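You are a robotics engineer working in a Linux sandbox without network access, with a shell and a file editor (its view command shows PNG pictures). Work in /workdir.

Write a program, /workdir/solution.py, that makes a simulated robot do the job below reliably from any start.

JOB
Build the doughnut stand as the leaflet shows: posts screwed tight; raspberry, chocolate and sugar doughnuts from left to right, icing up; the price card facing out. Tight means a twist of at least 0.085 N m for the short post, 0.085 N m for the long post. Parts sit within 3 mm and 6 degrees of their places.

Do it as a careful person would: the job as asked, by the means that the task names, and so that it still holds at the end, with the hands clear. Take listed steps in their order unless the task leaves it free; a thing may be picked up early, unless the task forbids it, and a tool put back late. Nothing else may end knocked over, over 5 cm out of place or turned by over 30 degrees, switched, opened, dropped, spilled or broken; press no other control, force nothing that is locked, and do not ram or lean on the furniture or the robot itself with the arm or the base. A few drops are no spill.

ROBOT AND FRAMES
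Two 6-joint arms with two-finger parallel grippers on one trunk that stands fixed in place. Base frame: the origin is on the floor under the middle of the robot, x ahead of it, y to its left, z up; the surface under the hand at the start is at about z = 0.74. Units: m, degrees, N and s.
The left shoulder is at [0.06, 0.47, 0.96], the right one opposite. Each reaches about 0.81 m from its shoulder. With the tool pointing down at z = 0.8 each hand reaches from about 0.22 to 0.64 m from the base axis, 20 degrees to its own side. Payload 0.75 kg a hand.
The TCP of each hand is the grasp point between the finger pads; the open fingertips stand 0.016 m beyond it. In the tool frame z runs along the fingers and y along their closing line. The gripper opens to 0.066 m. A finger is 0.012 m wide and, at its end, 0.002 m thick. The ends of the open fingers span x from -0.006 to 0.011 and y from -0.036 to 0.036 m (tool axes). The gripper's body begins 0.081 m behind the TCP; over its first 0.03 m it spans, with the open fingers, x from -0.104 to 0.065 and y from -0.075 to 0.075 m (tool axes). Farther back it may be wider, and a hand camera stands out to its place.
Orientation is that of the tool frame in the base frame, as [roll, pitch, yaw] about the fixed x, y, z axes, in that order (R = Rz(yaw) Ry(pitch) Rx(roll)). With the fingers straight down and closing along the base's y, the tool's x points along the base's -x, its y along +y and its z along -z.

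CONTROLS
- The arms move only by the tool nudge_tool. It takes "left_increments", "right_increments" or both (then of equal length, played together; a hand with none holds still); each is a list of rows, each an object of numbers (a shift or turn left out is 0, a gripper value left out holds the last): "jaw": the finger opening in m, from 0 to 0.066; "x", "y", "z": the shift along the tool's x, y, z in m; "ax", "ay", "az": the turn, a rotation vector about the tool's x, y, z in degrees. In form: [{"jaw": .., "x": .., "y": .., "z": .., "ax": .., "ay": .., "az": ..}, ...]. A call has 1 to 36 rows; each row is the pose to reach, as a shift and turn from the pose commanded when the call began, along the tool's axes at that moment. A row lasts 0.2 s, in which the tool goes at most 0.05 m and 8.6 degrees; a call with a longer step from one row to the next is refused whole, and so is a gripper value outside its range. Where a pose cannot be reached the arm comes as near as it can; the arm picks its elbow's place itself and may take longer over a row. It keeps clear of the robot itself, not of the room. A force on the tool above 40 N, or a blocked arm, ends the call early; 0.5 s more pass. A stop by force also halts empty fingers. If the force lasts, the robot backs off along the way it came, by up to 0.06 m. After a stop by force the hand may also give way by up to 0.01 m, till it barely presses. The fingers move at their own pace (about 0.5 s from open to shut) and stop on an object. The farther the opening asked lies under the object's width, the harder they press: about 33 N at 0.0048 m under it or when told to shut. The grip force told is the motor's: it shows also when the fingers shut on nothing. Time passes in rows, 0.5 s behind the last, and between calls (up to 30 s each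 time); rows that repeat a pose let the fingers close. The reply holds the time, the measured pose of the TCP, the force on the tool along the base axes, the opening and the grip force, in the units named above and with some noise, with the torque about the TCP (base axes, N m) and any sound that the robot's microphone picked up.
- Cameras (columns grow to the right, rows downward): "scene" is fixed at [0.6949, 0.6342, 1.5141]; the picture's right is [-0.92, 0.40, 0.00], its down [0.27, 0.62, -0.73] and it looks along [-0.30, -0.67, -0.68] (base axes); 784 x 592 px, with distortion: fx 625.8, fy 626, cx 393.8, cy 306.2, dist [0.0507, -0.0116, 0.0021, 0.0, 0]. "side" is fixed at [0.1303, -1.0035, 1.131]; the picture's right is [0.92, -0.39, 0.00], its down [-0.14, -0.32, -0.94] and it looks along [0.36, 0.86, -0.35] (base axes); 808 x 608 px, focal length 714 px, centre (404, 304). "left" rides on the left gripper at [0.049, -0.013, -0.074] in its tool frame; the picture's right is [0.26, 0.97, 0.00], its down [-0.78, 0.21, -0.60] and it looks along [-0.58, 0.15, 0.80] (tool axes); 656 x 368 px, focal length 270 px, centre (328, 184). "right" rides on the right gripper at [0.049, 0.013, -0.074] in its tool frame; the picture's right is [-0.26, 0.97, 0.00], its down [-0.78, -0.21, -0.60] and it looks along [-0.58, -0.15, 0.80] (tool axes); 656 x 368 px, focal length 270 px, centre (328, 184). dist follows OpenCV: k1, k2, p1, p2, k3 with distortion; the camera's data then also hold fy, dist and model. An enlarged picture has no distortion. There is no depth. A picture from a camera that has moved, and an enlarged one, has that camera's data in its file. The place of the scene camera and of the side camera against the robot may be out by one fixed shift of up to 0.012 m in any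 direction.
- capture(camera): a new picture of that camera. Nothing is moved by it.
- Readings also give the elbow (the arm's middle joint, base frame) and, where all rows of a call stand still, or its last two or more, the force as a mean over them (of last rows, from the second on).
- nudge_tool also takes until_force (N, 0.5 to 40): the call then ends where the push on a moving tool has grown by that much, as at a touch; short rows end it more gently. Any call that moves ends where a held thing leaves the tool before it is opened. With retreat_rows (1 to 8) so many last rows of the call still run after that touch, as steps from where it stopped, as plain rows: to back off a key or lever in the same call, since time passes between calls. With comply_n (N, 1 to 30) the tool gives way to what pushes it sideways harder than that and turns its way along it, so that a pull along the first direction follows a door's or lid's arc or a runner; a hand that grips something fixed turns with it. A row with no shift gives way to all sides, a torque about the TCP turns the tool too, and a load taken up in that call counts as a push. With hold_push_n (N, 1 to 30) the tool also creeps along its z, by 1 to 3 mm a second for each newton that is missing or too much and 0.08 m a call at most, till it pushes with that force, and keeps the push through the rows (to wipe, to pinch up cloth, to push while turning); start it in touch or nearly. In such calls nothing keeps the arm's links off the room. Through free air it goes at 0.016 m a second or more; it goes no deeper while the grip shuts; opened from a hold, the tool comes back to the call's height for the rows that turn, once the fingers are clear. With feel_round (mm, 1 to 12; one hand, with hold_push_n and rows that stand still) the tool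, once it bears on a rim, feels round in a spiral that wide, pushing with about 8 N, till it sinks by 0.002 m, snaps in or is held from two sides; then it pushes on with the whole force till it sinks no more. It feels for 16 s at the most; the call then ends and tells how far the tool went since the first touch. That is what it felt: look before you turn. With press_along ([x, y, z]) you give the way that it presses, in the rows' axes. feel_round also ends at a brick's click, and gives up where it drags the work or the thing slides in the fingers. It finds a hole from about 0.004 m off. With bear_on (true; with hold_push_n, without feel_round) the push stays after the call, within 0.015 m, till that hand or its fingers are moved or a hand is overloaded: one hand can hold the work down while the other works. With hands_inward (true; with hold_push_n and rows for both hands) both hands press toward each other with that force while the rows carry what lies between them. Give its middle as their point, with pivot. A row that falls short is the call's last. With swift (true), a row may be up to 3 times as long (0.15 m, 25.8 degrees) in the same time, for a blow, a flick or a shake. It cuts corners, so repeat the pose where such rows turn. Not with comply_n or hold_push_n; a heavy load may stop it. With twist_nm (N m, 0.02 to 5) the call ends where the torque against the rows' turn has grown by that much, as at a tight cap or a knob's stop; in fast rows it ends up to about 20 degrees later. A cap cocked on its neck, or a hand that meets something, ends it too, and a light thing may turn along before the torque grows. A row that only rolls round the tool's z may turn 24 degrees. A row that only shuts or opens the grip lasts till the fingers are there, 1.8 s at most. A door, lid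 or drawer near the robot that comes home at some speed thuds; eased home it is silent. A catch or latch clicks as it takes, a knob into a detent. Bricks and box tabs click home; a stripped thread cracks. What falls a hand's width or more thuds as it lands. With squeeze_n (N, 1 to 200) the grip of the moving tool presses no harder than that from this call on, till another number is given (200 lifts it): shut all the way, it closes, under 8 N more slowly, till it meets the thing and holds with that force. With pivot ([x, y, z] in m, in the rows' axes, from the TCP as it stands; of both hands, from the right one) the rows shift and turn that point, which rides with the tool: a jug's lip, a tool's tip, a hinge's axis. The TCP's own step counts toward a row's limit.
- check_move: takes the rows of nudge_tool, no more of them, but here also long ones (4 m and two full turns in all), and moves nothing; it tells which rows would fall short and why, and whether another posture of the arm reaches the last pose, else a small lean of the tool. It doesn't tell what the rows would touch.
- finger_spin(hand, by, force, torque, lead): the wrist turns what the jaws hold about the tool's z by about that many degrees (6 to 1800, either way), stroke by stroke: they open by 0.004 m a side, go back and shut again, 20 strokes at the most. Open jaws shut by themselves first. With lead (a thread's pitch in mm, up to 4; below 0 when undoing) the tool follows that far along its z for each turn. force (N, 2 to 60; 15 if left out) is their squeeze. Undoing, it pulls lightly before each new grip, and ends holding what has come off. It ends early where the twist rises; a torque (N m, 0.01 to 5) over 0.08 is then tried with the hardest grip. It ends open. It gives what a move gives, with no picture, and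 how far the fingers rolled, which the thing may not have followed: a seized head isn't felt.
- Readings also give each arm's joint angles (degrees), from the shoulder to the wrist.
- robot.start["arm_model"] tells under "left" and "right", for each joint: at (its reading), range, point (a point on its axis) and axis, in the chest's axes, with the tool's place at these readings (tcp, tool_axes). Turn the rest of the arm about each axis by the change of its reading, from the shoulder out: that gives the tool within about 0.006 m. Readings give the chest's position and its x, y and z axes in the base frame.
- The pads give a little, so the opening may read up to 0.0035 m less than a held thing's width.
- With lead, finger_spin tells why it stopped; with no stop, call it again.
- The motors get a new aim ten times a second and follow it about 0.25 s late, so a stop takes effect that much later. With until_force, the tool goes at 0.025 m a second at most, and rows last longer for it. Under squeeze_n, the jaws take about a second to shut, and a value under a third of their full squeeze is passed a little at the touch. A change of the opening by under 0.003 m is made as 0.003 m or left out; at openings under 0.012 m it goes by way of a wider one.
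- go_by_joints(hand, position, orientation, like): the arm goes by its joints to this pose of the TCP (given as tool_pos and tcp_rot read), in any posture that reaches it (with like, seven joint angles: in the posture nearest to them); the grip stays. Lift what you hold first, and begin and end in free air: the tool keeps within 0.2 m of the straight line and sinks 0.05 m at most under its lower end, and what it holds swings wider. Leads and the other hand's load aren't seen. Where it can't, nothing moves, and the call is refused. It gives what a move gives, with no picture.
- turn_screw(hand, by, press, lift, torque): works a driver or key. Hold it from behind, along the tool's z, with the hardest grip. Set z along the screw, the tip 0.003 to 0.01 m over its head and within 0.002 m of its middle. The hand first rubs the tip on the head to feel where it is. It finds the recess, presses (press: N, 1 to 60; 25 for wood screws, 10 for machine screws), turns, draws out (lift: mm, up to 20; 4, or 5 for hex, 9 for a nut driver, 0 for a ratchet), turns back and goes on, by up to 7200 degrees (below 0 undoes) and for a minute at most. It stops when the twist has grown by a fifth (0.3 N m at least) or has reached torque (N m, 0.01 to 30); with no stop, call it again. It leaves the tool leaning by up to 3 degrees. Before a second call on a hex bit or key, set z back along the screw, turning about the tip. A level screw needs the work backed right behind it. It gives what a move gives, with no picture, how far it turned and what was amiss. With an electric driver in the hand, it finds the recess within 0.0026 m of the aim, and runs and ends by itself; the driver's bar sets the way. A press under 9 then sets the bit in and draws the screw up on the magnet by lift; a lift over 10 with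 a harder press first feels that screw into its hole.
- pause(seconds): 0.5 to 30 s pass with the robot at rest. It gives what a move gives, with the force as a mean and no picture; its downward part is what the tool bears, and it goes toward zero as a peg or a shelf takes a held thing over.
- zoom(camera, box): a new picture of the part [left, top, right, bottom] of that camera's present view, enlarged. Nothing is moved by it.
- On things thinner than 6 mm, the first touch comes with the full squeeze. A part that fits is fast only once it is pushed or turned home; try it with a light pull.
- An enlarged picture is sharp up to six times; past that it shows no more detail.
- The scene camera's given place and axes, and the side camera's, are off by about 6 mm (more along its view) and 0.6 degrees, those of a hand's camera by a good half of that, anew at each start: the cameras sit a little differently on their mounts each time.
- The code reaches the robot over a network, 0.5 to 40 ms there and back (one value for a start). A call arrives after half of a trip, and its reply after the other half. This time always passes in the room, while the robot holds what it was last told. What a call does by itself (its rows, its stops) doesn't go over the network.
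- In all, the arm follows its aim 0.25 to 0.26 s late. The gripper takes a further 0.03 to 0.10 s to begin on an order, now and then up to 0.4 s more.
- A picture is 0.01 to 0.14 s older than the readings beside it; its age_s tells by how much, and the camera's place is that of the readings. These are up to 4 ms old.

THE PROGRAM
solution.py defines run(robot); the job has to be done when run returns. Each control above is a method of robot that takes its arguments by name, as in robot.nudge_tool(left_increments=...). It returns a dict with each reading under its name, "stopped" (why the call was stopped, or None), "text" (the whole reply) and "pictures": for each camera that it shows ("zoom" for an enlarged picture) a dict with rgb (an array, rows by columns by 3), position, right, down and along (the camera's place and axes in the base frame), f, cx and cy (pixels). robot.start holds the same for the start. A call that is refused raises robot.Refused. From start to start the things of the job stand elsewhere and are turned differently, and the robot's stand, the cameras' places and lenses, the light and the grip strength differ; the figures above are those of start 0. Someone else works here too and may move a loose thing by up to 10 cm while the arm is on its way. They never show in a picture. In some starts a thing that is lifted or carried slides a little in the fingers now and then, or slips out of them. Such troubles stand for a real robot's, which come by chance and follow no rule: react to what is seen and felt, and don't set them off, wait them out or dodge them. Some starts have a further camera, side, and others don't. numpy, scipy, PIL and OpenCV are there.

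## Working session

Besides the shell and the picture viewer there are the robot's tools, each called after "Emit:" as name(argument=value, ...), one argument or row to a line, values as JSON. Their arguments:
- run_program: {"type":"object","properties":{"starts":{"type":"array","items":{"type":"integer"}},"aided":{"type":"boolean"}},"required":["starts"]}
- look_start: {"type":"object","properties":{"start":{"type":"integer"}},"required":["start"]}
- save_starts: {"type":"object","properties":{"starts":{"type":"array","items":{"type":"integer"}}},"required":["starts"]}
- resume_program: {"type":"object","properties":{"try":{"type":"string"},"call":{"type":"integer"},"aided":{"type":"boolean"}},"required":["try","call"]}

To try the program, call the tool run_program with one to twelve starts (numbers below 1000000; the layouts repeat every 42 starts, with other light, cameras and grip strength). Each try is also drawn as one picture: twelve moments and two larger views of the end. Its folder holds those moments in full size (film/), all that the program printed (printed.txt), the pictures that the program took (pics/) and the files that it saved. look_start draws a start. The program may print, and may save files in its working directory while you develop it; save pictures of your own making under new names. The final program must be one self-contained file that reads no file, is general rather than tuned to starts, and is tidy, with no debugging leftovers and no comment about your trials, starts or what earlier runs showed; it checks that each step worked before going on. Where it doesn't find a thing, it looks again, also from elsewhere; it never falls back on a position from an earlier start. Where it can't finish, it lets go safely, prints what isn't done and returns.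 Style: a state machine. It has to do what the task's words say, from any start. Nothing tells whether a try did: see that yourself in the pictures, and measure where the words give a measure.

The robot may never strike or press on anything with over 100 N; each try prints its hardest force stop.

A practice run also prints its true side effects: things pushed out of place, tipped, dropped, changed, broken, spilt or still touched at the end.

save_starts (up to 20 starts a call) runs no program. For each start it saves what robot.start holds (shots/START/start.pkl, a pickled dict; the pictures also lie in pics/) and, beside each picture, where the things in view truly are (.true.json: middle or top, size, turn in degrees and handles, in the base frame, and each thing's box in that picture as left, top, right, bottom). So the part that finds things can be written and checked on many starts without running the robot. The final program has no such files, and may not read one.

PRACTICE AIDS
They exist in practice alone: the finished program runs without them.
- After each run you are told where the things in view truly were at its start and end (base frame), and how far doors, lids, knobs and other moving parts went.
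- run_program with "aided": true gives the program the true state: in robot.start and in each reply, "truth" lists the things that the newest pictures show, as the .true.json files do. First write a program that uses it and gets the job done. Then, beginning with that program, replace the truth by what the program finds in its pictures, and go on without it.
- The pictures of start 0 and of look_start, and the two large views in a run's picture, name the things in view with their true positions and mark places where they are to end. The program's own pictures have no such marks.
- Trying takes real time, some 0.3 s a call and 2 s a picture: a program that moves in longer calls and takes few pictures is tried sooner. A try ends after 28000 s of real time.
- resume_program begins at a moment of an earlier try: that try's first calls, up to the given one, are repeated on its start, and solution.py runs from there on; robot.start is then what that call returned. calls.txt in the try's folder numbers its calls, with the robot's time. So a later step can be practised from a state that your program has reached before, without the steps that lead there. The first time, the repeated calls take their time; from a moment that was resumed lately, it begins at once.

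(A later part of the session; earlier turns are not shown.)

```bash
cd /workdir; cat src/10_head.py src/20_geom.py src/30_arm.py src/35_room.py
```

```text
"""Builds the doughnut stand of the leaflet."""
import cv2
import numpy as np
from scipy import ndimage
from scipy.optimize import least_squares
from scipy.spatial.transform import Rotation

# ---------------------------------------------------------------- the parts (m)
TABLE = 0.740
TRAY = TABLE + 0.006
SLAB = np.array([0.270, 0.130, 0.025])
MARBLE = TABLE + 0.028
# Places on the stand: origin in the middle of the marble's top, -y towards the customer.
STUDS = np.array([[-0.085, 0.022, 0.0], [0.0, 0.022, 0.0], [0.085, 0.022, 0.0]])
STUD_HEIGHT = 0.017
SLOT = np.array([0.0, -0.048, 0.0])
BRASS = np.array([0.076, 0.014, 0.010])
DISC_RADIUS, DISC_HEIGHT = 0.029, 0.009
RING_RADIUS, RING_HEIGHT = 0.0272, 0.021
POST_RADIUS = 0.007
POST_LENGTHS = (0.085, 0.105, 0.085)
CARD = np.array([0.060, 0.003, 0.046])
UP = np.array([0.0, 0.0, 1.0])


class Setback(Exception):
    """A step did not work out; the state machine looks again and repeats it."""


# ---------------------------------------------------------------- geometry
def rot_y(degrees):
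    c, s = np.cos(np.radians(degrees)), np.sin(np.radians(degrees))
    return np.array([[c, 0.0, s], [0.0, 1.0, 0.0], [-s, 0.0, c]])


def rot_z(degrees):
    c, s = np.cos(np.radians(degrees)), np.sin(np.radians(degrees))
    return np.array([[c, -s, 0.0], [s, c, 0.0], [0.0, 0.0, 1.0]])


def pose(position=(0.0, 0.0, 0.0), rotation=None):
    matrix = np.eye(4)
    matrix[:3, 3] = position
    if rotation is not None:
        matrix[:3, :3] = rotation
    return matrix


def inverse(frame):
    return pose(-frame[:3, :3].T @ frame[:3, 3], frame[:3, :3].T)


def apply(frame, points):
    return np.asarray(points, float) @ frame[:3, :3].T + frame[:3, 3]


def shifted(frame, shift):
    return pose(frame[:3, 3] + shift, frame[:3, :3])


def from_twist(twist):
    """Pose from a shift (m) and a rotation vector (degrees)."""
    return pose(twist[:3], cv2.Rodrigues(np.radians(np.asarray(twist[3:6], float)))[0])


def to_twist(frame):
    return np.r_[frame[:3, 3], Rotation.from_matrix(frame[:3, :3]).as_rotvec(degrees=True)]


def heading(vector):
    return np.degrees(np.arctan2(vector[1], vector[0]))


def wrap(degrees):
    return (degrees + 180.0) % 360.0 - 180.0


def lean(axis):
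    """Angle between an axis and the vertical."""
    return np.degrees(np.arccos(min(1.0, abs(axis[2]))))


def flat_distance(a, b):
    return np.linalg.norm(np.asarray(a)[..., :2] - np.asarray(b)[..., :2], axis=-1)


def tool_rotation(azimuth, tilt=0.0):
    """Fingers down, leaning by tilt towards azimuth, closing level and across it."""
    return rot_z(azimuth) @ rot_y(180.0 - tilt)


def lathe(profile, sides=48):
    """Points of a round body from its (radius, height) profile."""
    turn = np.linspace(0.0, 2 * np.pi, sides, endpoint=False)
    return np.array([[r * np.cos(a), r * np.sin(a), z] for r, z in profile for a in turn])


def block(low, high, step=np.inf):
    """Points on the surface of a box, at most step apart."""
    axes = [np.linspace(a, b, max(2, int(np.ceil((b - a) / step)) + 1)) for a, b in zip(low, high)]
    points = np.stack(np.meshgrid(*axes, indexing="ij"), -1).reshape(-1, 3)
    return points[(np.isclose(points, low) | np.isclose(points, high)).any(1)]


# ---------------------------------------------------------------- the arms
SHOULDERS = {"left": np.array([0.06, 0.47, 0.96]), "right": np.array([0.06, -0.47, 0.96])}
UPPER_ARM = np.array([0.06, 0.0, 0.30])
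FOREARM, HAND_LENGTH = 0.30, 0.1998
JOINT_LOW = np.array([-110.0, -60.0, 22.0, -100.0, 8.0, -168.0])
JOINT_HIGH = np.array([110.0, 66.0, 165.0, 100.0, 121.0, 168.0])
WIDE_OPEN = 0.066
HAND_FOCAL, HAND_PICTURE = 270.0, np.array([656, 368])
FINGERTIP = np.array([0.0015, 0.0, 0.016])
# Cross sections of a finger: z, lowest x, highest x, inner and outer y beyond the half opening.
FINGER = np.array([[0.016, -0.004, 0.007, 0.0, 0.002], [-0.025, -0.019, 0.016, 0.0035, 0.020],
                   [-0.045, -0.028, 0.028, 0.005, 0.026], [-0.068, -0.021, 0.020, 0.007, 0.026]])
HAND_BODY = np.vstack([block((-0.020, -0.075, -0.097), (0.020, 0.075, -0.074), 0.014),
                       block((0.038, -0.025, -0.092), (0.062, 0.025, -0.070), 0.014),
                       block((-0.116, -0.025, -0.135), (-0.060, 0.025, -0.095), 0.018),
                       block((-0.040, -0.030, -0.200), (0.040, 0.030, -0.100), 0.030)])


def finger_section(row, side, opening):
    z, x0, x1, y0, y1 = row
    return [[x, side * (opening / 2 + y), z] for x in (x0, (x0 + x1) / 2, x1) for y in (y0, y1)]


def hand_points(opening):
    """Points all over the hand, in the tool frame."""
    rows = [[np.interp(-z, -FINGER[:, 0], column) for column in FINGER.T]
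            for z in np.linspace(FINGER[0, 0], FINGER[-1, 0], 13)]
    return np.vstack([HAND_BODY] + [finger_section(row, side, opening) for row in rows for side in (-1, 1)])


class Arm:
    """One arm, with a model of its joint errors and of its joints' friction.

    Poses are true poses in the base frame; joints are in the terms of the readings.
    """

    def __init__(self, robot, hand):
        self.robot, self.hand = robot, hand
        self.side = 1.0 if hand == "right" else -1.0
        self.shoulder = SHOULDERS[hand]
        self.errors = np.zeros(15)          # joint offsets, gravity flex, camera mount
        self.lag_trim = np.zeros((6, 2))    # learnt part of the lag, by joint and direction
        self.command = None                 # joints last commanded; None when not known
        self.load = None                    # points of the held thing, in the tool frame
        self.table_tint = None
        self.take_reading(robot.start)
        self.jaw = self.opening
        self.nominal_mount = inverse(self.forward(self.q)) @ picture_pose(robot.start["pictures"][hand])

    # ---- model
    def chain(self, q):
        turned = rot_z(self.side * q[0])
        upper = turned @ rot_y(q[1])
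        fore = upper @ rot_y(q[2])
        rolled = fore @ rot_z(self.side * q[3])
        tool = rolled @ rot_y(q[4]) @ rot_z(self.side * q[5])
        elbow = self.shoulder + upper @ UPPER_ARM
        wrist = elbow + fore[:, 2] * FOREARM
        points = np.array([self.shoulder, self.shoulder, elbow, wrist, wrist, wrist])
        axes = np.array([self.side * UP, turned[:, 1], turned[:, 1], self.side * fore[:, 2], rolled[:, 1],
                         self.side * tool[:, 2]])
        return pose(wrist + tool[:, 2] * HAND_LENGTH, tool), points, axes

    def forward(self, q):
        return self.chain(q)[0]

    def backward(self, tool):
        wrist = tool[:3, 3] - tool[:3, 2] * HAND_LENGTH - self.shoulder
        span, upper = np.linalg.norm(wrist), np.linalg.norm(UPPER_ARM)
        if not 0.1 < span < upper + FOREARM:
            return None
        at_shoulder = np.degrees(np.arccos((upper ** 2 + span ** 2 - FOREARM ** 2) / (2 * upper * span)))
        at_wrist = np.degrees(np.arccos((FOREARM ** 2 + span ** 2 - upper ** 2) / (2 * FOREARM * span)))
        slope = heading((wrist[2], np.hypot(wrist[0], wrist[1])))
        lift = slope - at_shoulder - heading(UPPER_ARM[[2, 0]])
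        rest = (rot_z(heading(wrist)) @ rot_y(slope + at_wrist)).T @ tool[:3, :3]
        return np.array([self.side * heading(wrist), lift, slope + at_wrist - lift, self.side * heading(rest[:, 2]),
                         np.degrees(np.arccos(np.clip(rest[2, 2], -1, 1))),
                         self.side * heading((-rest[2, 0], rest[2, 1]))])

    @staticmethod
    def weight_torques(q):
        """Rough torques of the arm's own weight about the shoulder, the elbow and the wrist (N m)."""
        upper = np.linalg.norm(UPPER_ARM) * np.sin(np.radians(q[1] + heading(UPPER_ARM[[2, 0]])))
        fore = FOREARM * np.sin(np.radians(q[1] + q[2]))
        hand = 0.08 * np.sin(np.radians(q[1] + q[2] + q[4] * np.sign(np.cos(np.radians(q[3])))))
        return 7.85 * np.array([2.5 * upper + 1.5 * fore + hand, 1.5 * fore + hand, hand])

    def joint_errors(self, q, errors):
        total = errors[:6].copy()
        total[[1, 2, 4]] += errors[6:9] * self.weight_torques(q)
        return total

    def tool_at(self, q, errors=None):
        return self.forward(q + self.joint_errors(q, self.errors if errors is None else errors))

    def mount(self, errors=None):
        return self.nominal_mount @ from_twist((self.errors if errors is None else errors)[9:])

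    def joints_for(self, tool):
        """The readings at which the tool truly has this pose, or None if it is out of reach."""
        q = self.backward(tool)
        if q is None:
            return None
        q = q - self.joint_errors(q - self.joint_errors(q, self.errors), self.errors)
        return q if np.all(q > JOINT_LOW) and np.all(q < JOINT_HIGH) else None

    @property
    def tool(self):
        return self.tool_at(self.q)

    def take_reading(self, reply):
        """Fuses the rounded joint angles with the finer readings of the tool and the elbow."""
        q = np.delete(np.array(reply[self.hand + "_joint angles"], float), 2)
        turn = Rotation.from_euler("xyz", reply[self.hand + "_tcp_rot"], degrees=True).as_matrix()
        tool, points, axes = self.chain(q)
        at_tool = np.radians(np.cross(axes, tool[:3, 3] - points).T)
        at_elbow = np.radians(np.cross(axes, points[2] - points).T) * (np.arange(6) < 2)
        metre = 700.0
        slopes = np.vstack([np.eye(6), axes.T, metre * at_tool, metre * at_elbow])
        misses = np.r_[np.zeros(6), to_twist(pose(rotation=turn @ tool[:3, :3].T))[3:],
                       metre * (reply[self.hand + "_tool_pos"] - tool[:3, 3]),
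                       metre * (reply[self.hand + "_elbow"] - points[2])]
        self.q = q + np.linalg.lstsq(slopes, misses, rcond=None)[0]
        self.opening = reply[self.hand + "_opening"]
        self.reply = reply

    # ---- motion
    def lag(self, q, way):
        """How far each joint ends from its command when it moves the given way (-1, 0 or 1)."""
        shoulder, elbow, wrist = self.weight_torques(q)
        sag = np.array([0.0, 0.165 * shoulder, 0.15 * elbow, 0.0, 0.1 + 0.3 * wrist, 0.0])
        friction = np.array([0.30, 0.108 * abs(shoulder), 0.42, 0.18, 0.22, 0.40])
        trim = np.where(way == 0, self.lag_trim.mean(1), self.lag_trim[np.arange(6), (way > 0).astype(int)])
        return sag - way * friction + trim

    def sync(self):
        """Makes the commanded pose known again, without moving."""
        command = self.q - self.lag(self.q, np.zeros(6))
        command[2] = max(command[2], JOINT_LOW[2] - 6.0)
        tool = self.forward(command)
        self.take_reading(self.robot.go_by_joints(
            hand=self.hand, position=tool[:3, 3].tolist(), like=np.insert(command, 2, 0.0).tolist(),
            orientation=Rotation.from_matrix(tool[:3, :3]).as_euler("xyz", degrees=True).tolist()))
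        self.command = command

    def nudge(self, twists, **options):
        rows = [dict(zip(("x", "y", "z", "ax", "ay", "az"), map(float, twist)), jaw=float(self.jaw))
                for twist in twists]
        self.take_reading(self.robot.nudge_tool(**{self.hand + "_increments": rows}, **options))

    def send(self, commands, **options):
        """Plays joint commands, a row each, with rows put in between where a step is too long."""
        if self.command is None:
            self.sync()
        rows = [self.command]
        for command in commands:
            step = to_twist(inverse(self.forward(rows[-1])) @ self.forward(command))
            parts = int(max(np.linalg.norm(step[:3]) / 0.045, np.linalg.norm(step[3:]) / 8.0)) + 1
            rows += list(np.linspace(rows[-1], command, parts + 1)[1:])
        for first in range(1, len(rows), 36):
            origin = inverse(self.forward(self.command))
            batch = rows[first:first + 36]
            self.nudge([to_twist(origin @ self.forward(row)) for row in batch], **options)
            self.command = batch[-1]
            if self.reply["stopped"]:
                self.command = None
                raise Setback(f"the {self.hand} arm was stopped: {self.reply['stopped']}")

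    def follow(self, path, learn=True, rest=0):
        """Leads the joints along a path, commanding each ahead by its friction."""
        if self.command is None:
            self.sync()
        way, anchor, commands = np.zeros(6), self.q.copy(), []
        for q in path:
            moving = np.abs(q - anchor) > (0.04, 0.07, 0.08, 0.1, 0.1, 0.3)
            way = np.where(moving, np.sign(q - anchor), way)
            anchor = np.where(moving, q, anchor)
            commands.append(q - self.lag(q, way))
        self.send(commands + commands[-1:] * rest)
        miss = self.q - path[-1]
        if learn and np.abs(miss).max() < 2.0:
            for joint in np.flatnonzero(way):
                self.lag_trim[joint, int(way[joint] > 0)] += 0.4 * miss[joint]
            self.lag_trim = np.clip(self.lag_trim, -0.7, 0.7)

    def line_path(self, start, goal, speed):
        """Joints along a straight line of the tool, a row apart; None if a part is out of reach."""
        twist = to_twist(inverse(start) @ goal)
        rows = int(max(np.linalg.norm(twist[:3]) / (0.2 * speed), np.linalg.norm(twist[3:]) / 5.0)) + 1
        path = [self.joints_for(start @ from_twist(twist * (row + 1) / rows)) for row in range(rows)]
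        return None if any(q is None for q in path) else path

    def line(self, goal, speed=0.05, **options):
        path = self.line_path(self.tool, goal, speed)
        if path is None:
            raise Setback(f"a pose is out of the {self.hand} arm's reach")
        self.follow(path, **options)

    def glide(self, corners, speed=0.2):
        """Runs through joint corners with a soft start and a soft stop."""
        corners = np.array([self.q] + list(corners))
        tools = [self.forward(q) for q in corners]
        steps = [to_twist(inverse(a) @ b) for a, b in zip(tools, tools[1:])]
        rows = np.cumsum([0.0] + [max(np.linalg.norm(step[:3]) / (0.2 * speed), np.linalg.norm(step[3:]) / 7.5,
                                      np.abs(turn).max() / 7.5, 1e-3)
                                  for step, turn in zip(steps, np.diff(corners, axis=0))])
        count = int(np.ceil(rows[-1])) + 3
        paces = np.minimum(1.0, np.minimum(np.arange(1, count + 1), np.arange(count, 0, -1)) / 3.0)
        stations = np.cumsum(paces) / paces.sum() * rows[-1]
        self.follow([np.array([np.interp(s, rows, column) for column in corners.T]) for s in stations], rest=1)

    def settle(self, goal, point=FINGERTIP, level=0.0007, height=0.001, tries=8):
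        """Corrects the pose until a point of the tool is within the tolerances of its place."""
        for _ in range(tries):
            miss = apply(self.tool, point) - apply(goal, point)
            if np.hypot(miss[0], miss[1]) <= level and abs(miss[2]) <= height:
                return True
            self.line(goal)
        return False

    def grip(self, opening, squeeze=200, rows=3):
        """Sets the fingers while the arm stands still."""
        self.jaw = opening
        self.send([self.q - self.lag(self.q, np.zeros(6))] * rows, squeeze_n=squeeze)

    # ---- the hand's camera
    def look(self):
        return View(self.robot.capture(camera=self.hand)["pictures"][self.hand], self)

    def close_up(self, points, margin=0.012):
        """An enlarged picture of the part of the view that holds these points."""
        local = apply(inverse(self.tool @ self.mount()), points)
        pixels = local[:, :2] / local[:, 2:] * HAND_FOCAL + HAND_PICTURE / 2
        extent = np.ptp(pixels, axis=0) + 2 * margin * HAND_FOCAL / local[:, 2].min()
        size = HAND_PICTURE * np.clip(np.max(extent / HAND_PICTURE), 0.2, 1.0)
        corner = np.clip((pixels.max(0) + pixels.min(0) - size) / 2, 0, HAND_PICTURE - size)
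        box = [int(edge) for edge in np.r_[corner, corner + size]]
        return View(self.robot.zoom(camera=self.hand, box=box)["pictures"]["zoom"], self)


# ---------------------------------------------------------------- keeping clear
def prism(centre, top, half=(0.0, 0.0), radius=0.0, yaw=0.0, slope=0.0):
    """An obstacle from the table up to top: a box grown by radius, leaning along its x by slope."""
    return np.array([centre[0], centre[1], top, half[0], half[1], radius,
                     np.cos(np.radians(yaw)), np.sin(np.radians(yaw)), slope])


def clearance(points, obstacles):
    """The least distance from points (..., n, 3) to the obstacles; below zero inside one."""
    if not len(obstacles):
        return np.full(points.shape[:-2], 1.0)
    x, y, top, half_x, half_y, radius, cos, sin, slope = np.array(obstacles, np.float32).T
    points = points.astype(np.float32)
    dx, dy, z = points[..., 0:1] - x, points[..., 1:2] - y, points[..., 2:3]
    along = np.abs(dx * cos + dy * sin - slope * (z - TABLE)) - half_x
    across = np.abs(dy * cos - dx * sin) - half_y
    beside = np.hypot(np.maximum(along, 0), np.maximum(across, 0)) + np.minimum(np.maximum(along, across), 0) - radius
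    gap = np.hypot(np.maximum(beside, 0), np.maximum(z - top, 0)) + np.minimum(np.maximum(beside, z - top), 0)
    return gap.min(axis=(-1, -2))


GROUND = prism((0.5, 0.0), TRAY, (2.0, 2.0))


def moving_points(arm):
    points = hand_points(arm.opening)
    return points if arm.load is None else np.vstack([points, arm.load])


def raised(arm, tool, height):
    """Joints for this pose lifted to a height, drawn in towards the shoulder as far as that needs."""
    inward = np.r_[arm.shoulder[:2] - tool[:2, 3], 0.0] / flat_distance(arm.shoulder, tool[:3, 3])
    for pull in np.arange(0.0, 0.2, 0.01):
        q = arm.joints_for(shifted(tool, pull * inward + max(0.0, height - tool[2, 3]) * UP))
        if q is not None:
            return q
    return None


def route_clearance(arm, corners, obstacles):
    """By how much a route keeps more than its due distance, which is less near its two ends."""
    points, route = moving_points(arm), [arm.q]
    for corner in corners:
        route += list(np.linspace(route[-1], corner, int(np.abs(corner - route[-1]).max() / 2.0) + 2)[1:])
    tools = [arm.tool_at(q) for q in route]
    gaps = np.array([clearance(apply(tool, points), obstacles) for tool in tools])
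    places = np.array([tool[:3, 3] for tool in tools])
    due = np.full(len(route), 0.025)
    for end in (0, -1):
        due = np.minimum(due, gaps[end] - 0.003 + 0.2 * np.maximum(np.linalg.norm(places - places[end], axis=1) - 0.04, 0))
    return np.min(gaps - due)


def travel(arm, goal, obstacles, speed=0.2):
    """Takes the arm to these joints by the lowest route that is clear."""
    obstacles, routes = list(obstacles) + [GROUND], []
    for height in (0.0, 0.82, 0.86, 0.90, 0.94, 0.98, 1.04, 1.10):
        corners = [raised(arm, arm.tool, height), raised(arm, arm.tool_at(goal), height), goal] if height else [goal]
        if any(corner is None for corner in corners):
            continue
        routes.append((route_clearance(arm, corners, obstacles), corners))
        if routes[-1][0] >= 0:
            break
    spare, corners = max(routes, key=lambda route: route[0])
    if spare < -0.015:
        raise Setback(f"the {arm.hand} arm has no clear route")
    arm.glide(corners, speed)


def tool_seeing(arm, target, distance, rotation, row=110):
    """The tool pose with this rotation from which the target shows in the given row, midway across."""
    ray = np.array([0.0, (row - 184) / 270, 1.0])
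    return pose(target - rotation @ apply(arm.mount(), distance * ray / np.linalg.norm(ray)), rotation)
```

```bash
cd /workdir; cat src/40_view.py src/50_stand.py src/55_calib.py
```

```text
# ---------------------------------------------------------------- pictures
TABLE_TINT = np.array([-0.16, -0.08])   # log(red / green) and log(blue / green) of the table in white light


def picture_pose(picture):
    u, _, v = np.linalg.svd(np.array([picture["right"], picture["down"], picture["along"]], float).T)
    return pose(picture["position"], u @ v)


def ramp(values, zero, one):
    return np.clip((values - zero) / (one - zero), 0.0, 1.0)


class View:
    """A picture without distortion, with its camera's pose and a colour class for each pixel."""

    def __init__(self, picture, arm=None):
        self.rgb = np.asarray(picture["rgb"])
        self.focal = picture["f"]
        self.centre = np.array([picture["cx"], picture["cy"]]) - 0.5
        self.read_pose = picture_pose(picture)
        self.arm = arm
        if arm:
            self.q, self.opening = arm.q.copy(), arm.opening
        self.smooth = cv2.GaussianBlur(self.rgb.astype(np.float32), (0, 0), 0.8)
        self.open = self.beside_fingers() if arm else np.ones(self.rgb.shape[:2], np.float32)
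        self.classify()

    def pose_with(self, errors):
        creep = inverse(self.arm.forward(self.q)) @ self.read_pose
        return self.arm.tool_at(self.q, errors) @ creep @ from_twist(errors[9:])

    @property
    def pose(self):
        return self.pose_with(self.arm.errors) if self.arm else self.read_pose

    def project(self, points, camera=None):
        local = apply(inverse(self.pose if camera is None else camera), points)
        return local[..., :2] / np.maximum(local[..., 2:], 1e-3) * self.focal + self.centre

    def on_plane(self, pixels, height):
        """Where the rays through these pixels meet a level plane."""
        camera = self.pose
        flat = (np.asarray(pixels, float) - self.centre) / self.focal
        rays = np.concatenate([flat, np.ones(flat.shape[:-1] + (1,))], -1) @ camera[:3, :3].T
        return camera[:3, 3] + rays * (height - camera[2, 3]) / np.minimum(rays[..., 2:], -1e-3)

    def sample(self, image, pixels):
        pixels = np.clip(pixels, -1e4, 1e4).astype(np.float32)
        return cv2.remap(image, pixels[..., 0], pixels[..., 1], cv2.INTER_LINEAR)

    def beside_fingers(self):
        mask = np.ones(self.rgb.shape[:2], np.uint8)
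        for side in (-1, 1):
            for near, far in zip(FINGER, FINGER[1:]):
                corners = finger_section(near, side, self.opening) + finger_section(far, side, self.opening)
                pixels = self.project(corners, self.arm.mount())
                cv2.fillConvexPoly(mask, cv2.convexHull(np.clip(pixels, -2e4, 2e4).astype(np.int32)), 0)
        margin = int(self.focal * (0.015 if self.arm.errors.any() else 0.06))
        return cv2.erode(mask, np.ones((2 * margin + 1,) * 2, np.uint8)).astype(np.float32)

    def classify(self):
        """Rates every pixel, after taking out the colour cast that the table shows."""
        logs = np.log(self.smooth + 4.0)
        tint = np.stack([logs[..., 0] - logs[..., 1], logs[..., 2] - logs[..., 1]], -1)
        greenish = ((tint.sum(-1) < -0.13) & (np.abs(tint[..., 0] - tint[..., 1] + 0.05) < 0.33) & (tint[..., 0] < 0.04)
                    & (self.smooth[..., 1] > 60) & (self.open > 0))
        known = self.arm.table_tint if self.arm else None
        if greenish.mean() > (0.25 if known is not None else 0.02):
            known = np.r_[np.median(tint[greenish], axis=0), np.median(self.smooth[..., 1][greenish])]
        elif known is None:
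            known = np.r_[TABLE_TINT, 130.0]
        if self.arm:
            self.arm.table_tint = known
        self.red, self.blue = np.moveaxis((tint - known[:2] + TABLE_TINT).astype(np.float32), -1, 0)
        self.light = self.smooth[..., 1] / np.float32(known[2])
        green, warmth = -(self.red + self.blue) / 2, self.red - self.blue
        self.table = (ramp(green, 0.045, 0.075) * ramp(warmth, 0.14, 0.08) * ramp(warmth, -0.38, -0.30)
                      * ramp(self.light, 0.25, 0.35))
        self.tray = ramp(warmth, -0.33, -0.43) * ramp(self.light, 0.15, 0.25)
        self.white = ramp(np.abs(green), 0.07, 0.045) * ramp(np.abs(warmth), 0.2, 0.13) * ramp(self.light, 0.6, 0.8)
        self.warm = ramp(warmth, 0.10, 0.18) * ramp(self.red, -0.04, 0.01)
        self.brass = ramp(self.blue, -0.65, -0.85) * ramp(self.red + 0.4 * self.blue, 0.05, -0.05)
        self.dark = ramp(self.light, 0.72, 0.55) * (1 - self.table) * (1 - self.tray) * ramp(warmth, 0.25, 0.15)


def outline(view, camera, shape, count):
    """Points on the outline of a convex shape, their pixels and the outward normals there."""
    pixels = view.project(shape, camera)
    hull = cv2.convexHull(pixels.astype(np.float32), returnPoints=False)[:, 0]
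    after = np.roll(hull, -1)
    edges = pixels[after] - pixels[hull]
    lengths = np.linalg.norm(edges, axis=1) + 1e-9
    ends = np.cumsum(lengths)
    stations = (np.arange(count) + 0.5) / count * ends[-1]
    index = np.searchsorted(ends, stations)
    part = (1 - (ends[index] - stations) / lengths[index])[:, None]
    points = shape[hull[index]] * (1 - part) + shape[after[index]] * part
    normals = edges[index][:, ::-1] * (1, -1) / lengths[index, None]
    placed = view.project(points, camera)
    outward = np.sign(np.sum(normals * (placed - pixels[hull].mean(0)), axis=1))
    return points, placed, normals * outward[:, None]


def find_edges(view, pixels, normals, reach, inside, outside):
    """Seeks along each normal the step from inside to outside; gives its pixel and whether it is there."""
    band = int(np.clip(view.focal / 45, 6, 14))
    steps = np.arange(-reach - band - 2, reach + band + 2.1, 0.5)
    lines = pixels[:, None] + steps[None, :, None] * normals[:, None]
    within = ndimage.uniform_filter1d(view.sample(inside, lines), band, axis=1)
    without = ndimage.uniform_filter1d(view.sample(outside, lines), band, axis=1)
    shift = band // 2 + 2
    score = np.roll(within, shift, axis=1) * np.roll(without, -shift, axis=1)
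    slope = np.linalg.norm(np.gradient(view.sample(view.smooth, lines), axis=1), axis=2)
    slope *= view.sample(view.open, lines) > 0.99
    rating = ramp(score, 0.3, 0.7) * slope * (np.abs(steps) <= reach) * (1 - 0.3 * np.abs(steps) / reach)
    best = np.clip(rating.argmax(1), 1, len(steps) - 2)
    each = np.arange(len(pixels))
    before, peak, after = (slope[each, best + k] for k in (-1, 0, 1))
    fine = np.clip(0.5 * (before - after) / np.minimum(before - 2 * peak + after, -1e-3), -1, 1)
    return pixels + (steps[best] + 0.5 * fine)[:, None] * normals, rating[each, best] > 1.0


def fit_shape(views, shape, guess, spread, rate, reaches, frame=None, count=120, keep=None):
    """Fits a convex shape's pose to its outlines in the views.

    spread: how far the pose may leave the guess, along and about its own axes (m, degrees).
    rate: gives a view's ratings of the inside and the outside. reaches: search widths (m), wide to narrow.
    frame: gives a view's camera pose in the frame of the fit; the base frame if left out.
    Returns the pose and the share of the outline in view that agrees with it.
    """
    spread, state, support = np.asarray(spread, float), np.zeros(6), 0.0
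    cameras = [view.pose if frame is None else frame(view) for view in views]
    ratings = [rate(view) for view in views]
    for reach in reaches:
        placed, found, in_view = guess @ from_twist(state * spread), [], 0
        for view, camera, (inside, outside) in zip(views, cameras, ratings):
            points, pixels, normals = outline(view, inverse(placed) @ camera, shape, count)
            pixel_size = np.linalg.norm(apply(placed, points.mean(0)) - camera[:3, 3]) / view.focal
            hits, good = find_edges(view, pixels, normals, np.clip(reach / pixel_size, 2, 150), inside, outside)
            wanted = view.sample(view.open, pixels[None])[0] > 0.99
            if keep is not None:
                wanted &= keep(points)
            good &= wanted
            in_view += wanted.sum()
            found.append((view, camera, points[good], hits[good], normals[good] * pixel_size))
        if sum(len(entry[2]) for entry in found) < 10:
            return guess, 0.0
        noise = max(reach / 6, 0.0003)

        def misses(x):
            moved = guess @ from_twist(x * spread)
            return np.concatenate([np.sum((view.project(apply(moved, points), camera) - hits) * scale, axis=1)
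                                   for view, camera, points, hits, scale in found])

        def residuals(x):
            scaled = misses(x) / noise
            return np.r_[np.sign(scaled) * np.sqrt(np.log1p(scaled ** 2)), x]

        state = least_squares(residuals, state, method="lm", diff_step=None, max_nfev=120).x
        support = np.sum(np.abs(misses(state)) < max(reach / 2, 0.0008)) / max(in_view, count / 3)
    return guess @ from_twist(state * spread), support


# ---------------------------------------------------------------- the marble base, and calibration on it
CELL = 0.004
MAP_X, MAP_Y = np.arange(0.12, 0.96, CELL), np.arange(-0.80, 0.80, CELL)
MAP = np.stack(np.meshgrid(MAP_X, MAP_Y, indexing="ij"), -1)
EDGE_ROUNDING = 0.0006
SLAB_SHAPE = block(np.r_[-SLAB[:2] / 2, -SLAB[2]] + EDGE_ROUNDING, np.r_[SLAB[:2] / 2, 0.0] - EDGE_ROUNDING)
VEIN_CELL = 0.0005
VEIN_GRID = np.stack(np.meshgrid(np.arange(-0.145, 0.145, VEIN_CELL), np.arange(-0.075, 0.075, VEIN_CELL), [0.0],
                                 indexing="ij"), -1)[:, :, 0]


def from_above(view, image, height):
    """A rating of a view, laid out on the map of the table as if it lay at this height."""
    points = np.concatenate([MAP, np.full(MAP.shape[:2] + (1,), height)], -1)
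    return view.sample(image * view.open, view.project(points))


def box_kernel(size, yaw, half=0.17, offset=(0.0, 0.0)):
    axis = np.arange(-round(half / CELL), round(half / CELL) + 1) * CELL
    local = np.stack(np.meshgrid(axis, axis, indexing="ij"), -1) @ rot_z(yaw)[:2, :2] - offset
    return np.all(np.abs(local) <= np.asarray(size)[:2] / 2, axis=-1).astype(np.float32)


def correlate(layer, kernel):
    return cv2.filter2D(layer.astype(np.float32), -1, kernel / kernel.sum(), borderType=cv2.BORDER_CONSTANT)


def peak_of(score):
    index = np.unravel_index(score.argmax(), score.shape)
    return MAP[index], score[index]


def spot_slab(view):
    """Rough pose of the white slab with its brass slot, and a score of the match."""
    white = from_above(view, np.maximum(view.white, view.brass), MARBLE)
    ground = from_above(view, np.maximum(view.table, view.tray), MARBLE)
    brass = from_above(view, view.brass, MARBLE + BRASS[2])
    best = (None, 0.0)
    for yaw in range(0, 180, 5):
        face = box_kernel(SLAB[:2], yaw)
        border = box_kernel(SLAB[:2] + 0.06, yaw) - box_kernel(SLAB[:2] + 0.02, yaw)
        shape = correlate(white - 2 * ground, face) + 0.5 * correlate(ground - white, border)
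        for turn in (yaw, yaw - 180):
            slot = correlate(brass, box_kernel(BRASS[:2] + 0.012, turn, 0.08, SLOT[:2]))
            place, score = peak_of(shape * ramp(slot, 0.03, 0.2) + 0.3 * slot)
            if score > best[1]:
                best = (pose(np.r_[place, MARBLE], rot_z(turn)), score)
    return best


def rate_slab(view):
    return view.white, np.maximum(view.table, view.tray)


def vein_image(view, camera):
    """The marble's top as seen from above: its veins, and where it is in plain sight."""
    pixels = view.project(VEIN_GRID, camera)
    grey = np.log(view.sample(view.rgb.mean(2, dtype=np.float32), pixels) + 20.0)
    clear = (view.sample(view.white * view.open, pixels) > 0.5).astype(np.uint8)
    clear = cv2.morphologyEx(clear, cv2.MORPH_CLOSE, np.ones((5, 5), np.uint8)) > 0
    clear &= np.all(np.abs(VEIN_GRID[..., :2]) < SLAB[:2] / 2 - 0.003, axis=-1)
    for stud in STUDS:
        slant = (stud - camera[:3, 3])[:2] * STUD_HEIGHT / max(camera[2, 3] - STUD_HEIGHT, 0.02)
        clear &= flat_distance(VEIN_GRID, stud[:2] + slant / 2) > np.linalg.norm(slant) / 2 + 0.005
    weight = clear.astype(np.float32)
    level = cv2.GaussianBlur(grey * weight, (0, 0), 8) / (cv2.GaussianBlur(weight, (0, 0), 8) + 1e-4)
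    return (cv2.GaussianBlur(grey, (0, 0), 1) - level) * weight, weight


def match_veins(view, camera, veins, reach):
    """Points of the marble and their pixels, by matching patches of its veins."""
    image, weight = (np.pad(layer, reach) for layer in vein_image(view, camera))
    half, points, seen = 16, [], []
    for i in range(half + 20, veins.shape[0] - half - 20, half):
        for j in range(half + 20, veins.shape[1] - half - 20, half):
            patch = veins[i - half:i + half + 1, j - half:j + half + 1]
            window = np.s_[i - half:i + half + 1 + 2 * reach, j - half:j + half + 1 + 2 * reach]
            if np.isnan(patch).any() or patch.std() < 0.02 or weight[window].sum() < 0.95 * patch.size:
                continue
            match = cv2.matchTemplate(image[window], patch, cv2.TM_CCOEFF_NORMED)
            a, b = np.unravel_index(match.argmax(), match.shape)
            if match[a, b] < 0.75 or not (0 < a < 2 * reach and 0 < b < 2 * reach):
                continue
            near = match[a - 1:a + 2, b - 1:b + 2]
            mixed = (near[2, 2] + near[0, 0] - near[0, 2] - near[2, 0]) / 4
            curve = [[near[0, 1] - 2 * near[1, 1] + near[2, 1], mixed], [mixed, near[1, 0] - 2 * near[1, 1] + near[1, 2]]]
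            if np.linalg.eigvalsh(curve)[1] > -0.004:
                continue
            fine = np.linalg.solve(curve, [(near[0, 1] - near[2, 1]) / 2, (near[1, 0] - near[1, 2]) / 2])
            points.append(VEIN_GRID[i, j])
            seen.append(VEIN_GRID[i, j] + np.r_[np.array([a, b]) - reach + np.clip(fine, -1, 1), 0.0] * VEIN_CELL)
    return np.array(points), view.project(np.reshape(seen, (-1, 3)), camera)


def fit_veins(view, guess, veins, spread, reaches=(16, 4)):
    """The slab's pose that makes its veins fit the view, and the number of patches that agree."""
    spread, state, camera, agreeing = np.asarray(spread, float), np.zeros(6), view.pose, 0
    for reach in reaches:
        points, pixels = match_veins(view, inverse(guess @ from_twist(state * spread)) @ camera, veins, reach)
        if len(points) < 6:
            return guess, 0

        def residuals(x, noise):
            placed = apply(guess @ from_twist(x * spread), points)
            scaled = (view.project(placed, camera) - pixels).ravel() / noise
            return np.r_[np.sign(scaled) * np.sqrt(np.log1p(scaled ** 2)), x]

        fine = 0.3 * view.focal / 270
        for noise in (0.5 * reach * fine, fine):
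            fit = least_squares(residuals, state, args=(noise,), method="lm", max_nfev=150)
            state = fit.x
        agreeing = int(np.sum(np.abs(fit.fun[:-6]).reshape(-1, 2).max(1) < 1.5))
    return guess @ from_twist(state * spread), agreeing


def fingertip_edges(views):
    """Points along the two fingertips, and the pixels and normals of their edges in the views."""
    sample = views[0]
    brightest = np.max([view.smooth.mean(2) for view in views], axis=0)
    mount = sample.arm.mount()
    points, hits, normals = [], [], []
    for side in (-1, 1):
        tips = np.array([[x, side * WIDE_OPEN / 2, FINGERTIP[2]] for x in np.linspace(-0.001, 0.004, 5)])
        pixels = sample.project(tips, mount)
        along = (pixels[-1] - pixels[0]) / np.linalg.norm(pixels[-1] - pixels[0])
        normal = np.array([along[1], -along[0]]) * side
        steps = np.arange(-30, 30.1, 0.5)
        profile = sample.sample(brightest, pixels[:, None] + steps[None, :, None] * normal).mean(0)
        rise = np.gradient(profile)
        top = int(np.clip(rise.argmax(), 3, len(steps) - 4))
        edge = np.average(steps[top - 3:top + 4], weights=np.maximum(rise[top - 3:top + 4], 1e-6))
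        points.append(tips[2])
        hits.append(pixels[2] + edge * normal)
        normals.append(normal)
    return np.array(points), np.array(hits), np.array(normals)


ERROR_SPREAD = np.array([1.0, 1.0, 1.0, 3.0, 3.0, 3.0, 0.1, 0.15, 0.3, 0.004, 0.004, 0.006, 0.4, 0.4, 0.4])
SIGHTING_NOISE = np.array([0.00025, 0.00025, 0.0005, 0.12, 0.12, 0.06])


def calibrate(arms, sightings, stands, tips):
    """Fits the arms' errors and the slab's poses to the sightings (view, camera on the slab, pose number)."""
    def unpack(x):
        errors = {arm: x[15 * k:15 * k + 15] * ERROR_SPREAD for k, arm in enumerate(arms)}
        moves = x[15 * len(arms):].reshape(-1, 3) * (0.05, 0.05, 10.0)
        return errors, [stand @ pose((dx, dy, 0.0), rot_z(turn)) for stand, (dx, dy, turn) in zip(stands, moves)]

    def residuals(x):
        errors, slabs = unpack(x)
        parts = [x]
        for view, camera, number in sightings:
            miss = to_twist(inverse(slabs[number]) @ view.pose_with(errors[view.arm]) @ inverse(camera))
            scaled = miss / SIGHTING_NOISE
            parts.append(scaled / (1 + scaled @ scaled / 40) ** 0.25)
        for view, (points, hits, normals) in tips:
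            placed = view.project(points, view.arm.mount(errors[view.arm]))
            parts.append(np.sum((placed - hits) * normals, axis=1) / 0.7)
        return np.concatenate(parts)

    start = np.r_[np.concatenate([arm.errors / ERROR_SPREAD for arm in arms]), np.zeros(3 * len(stands))]
    fit = least_squares(residuals, start, method="lm", max_nfev=40 * len(start))
    errors, slabs = unpack(fit.x)
    for arm in arms:
        arm.errors = errors[arm]
    return slabs, np.sqrt(np.mean(fit.fun[len(start):] ** 2))


def calibration_poses(arm, stand, obstacles, count, seed):
    """Views of the slab that tell most about the arm's errors, in a short order."""
    random, points, choices = np.random.default_rng(seed), hand_points(WIDE_OPEN), []
    bearing, corners = heading(stand[:3, 3] - arm.shoulder), apply(stand, SLAB_SHAPE)
    for _ in range(6000):
        rotation = (tool_rotation(bearing + random.uniform(-70, 70), random.uniform(-15, 50))
                    @ rot_z(random.uniform(-160, 160)))
        tool = tool_seeing(arm, stand[:3, 3], random.uniform(0.21, 0.36), rotation, random.uniform(70, 130))
        camera = tool @ arm.mount()
        q = arm.joints_for(tool)
        if q is None or q[4] < 20 or q[2] < 30:
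            continue
        sight = camera[:3, 3] - stand[:3, 3]
        local = apply(inverse(camera), corners)
        if (lean(sight / np.linalg.norm(sight)) < 50 and np.min(local[:, 1] / local[:, 2]) > -0.80
                and clearance(apply(tool, points), obstacles) > 0.03):
            choices.append(q)
        if len(choices) == 200:
            break
    slopes = []
    for q in choices:
        back = inverse(arm.tool_at(q) @ arm.mount()) @ stand
        moves = [inverse(stand) @ arm.tool_at(q, errors) @ arm.mount(errors) @ back
                 for errors in arm.errors + 0.1 * np.diag(ERROR_SPREAD)]
        own = np.array([to_twist(move) for move in moves]).T / 0.1
        slopes.append(np.hstack([own, np.diag((0.01, 0.01, 0, 0, 0, 2.0))[:, [0, 1, 5]]]) / SIGHTING_NOISE[:, None])
    known, chosen = np.eye(18), []
    while len(chosen) < min(count, len(choices)):
        gains = [np.linalg.slogdet(known + slope.T @ slope)[1] * (k not in chosen) for k, slope in enumerate(slopes)]
        chosen.append(int(np.argmax(gains)))
        known += slopes[chosen[-1]].T @ slopes[chosen[-1]]
    left, order = [choices[k] for k in chosen], [arm.q]
    while left:
        order.append(left.pop(int(np.argmin([np.abs(q - order[-1]).max() for q in left]))))
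    return order[1:]


class Stand:
    """The marble base: where it is, what its veins look like, and the sightings that calibrate the arms."""

    def __init__(self, arms):
        self.arms, self.poses, self.veins = arms, [], None
        self.sightings, self.tips, self.pose = [], {}, None

    def place(self, local):
        return apply(self.pose, local)

    def locate(self, view, guess):
        """The slab's pose as this view alone shows it, or None."""
        for attempt in range(2):
            start = spot_slab(view)[0] if attempt else guess
            if start is None:
                return None
            found, support = fit_shape([view], SLAB_SHAPE, start, (0.03, 0.03, 0.02, 5, 5, 8), rate_slab,
                                       (0.035, 0.015, 0.006, 0.003, 0.002), count=200)
            if self.veins is None and support > 0.75 and abs(wrap(heading(found[:, 0]) - heading(guess[:, 0]))) < 30:
                return found
            if self.veins is not None and support > 0.4:
                found, agreeing = fit_veins(view, found, self.veins, (0.01, 0.01, 0.01, 3, 3, 3), (8, 3))
                if agreeing >= 25:
                    return found
        return None

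    def learn_veins(self, views, cameras):
        """Merges the views into one picture of the veins; returns the cameras, now placed by it."""
        for _ in range(2):
            images = [vein_image(view, camera) for view, camera in zip(views, cameras)]
            weight = sum(weight for _, weight in images)
            veins = sum(image for image, _ in images) / np.maximum(weight, 1)
            self.veins = np.where(weight > 0, veins, np.nan).astype(np.float32)
            cameras = [inverse(fit_veins(view, view.pose @ inverse(camera), self.veins, (0.01, 0.01, 0.01, 3, 3, 3),
                                         (5,))[0]) @ view.pose for view, camera in zip(views, cameras)]
        return cameras

    def calibrate_on(self, views, guess, moved=True):
        """Adds views of the slab where it now lies, and fits the arms and its pose anew."""
        seen = [(view, self.locate(view, guess)) for view in views]
        cameras = [inverse(found) @ view.pose for view, found in seen if found is not None]
        views = [view for view, found in seen if found is not None]
        if len(views) < 0.6 * len(seen):
            raise Setback("the base does not show where it was expected")
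        if self.veins is None:
            cameras = self.learn_veins(views, cameras)
        arm = views[0].arm
        if arm not in self.tips:
            self.tips[arm] = (views[0], fingertip_edges(views))
        poses = self.poses + [guess] * moved
        sightings = self.sightings + [(view, camera, len(poses) - 1) for view, camera in zip(views, cameras)]
        poses, misfit = calibrate(list(self.tips), sightings, poses, self.tips.values())
        self.sightings, self.poses, self.pose = sightings, poses, poses[-1]
        return misfit
```

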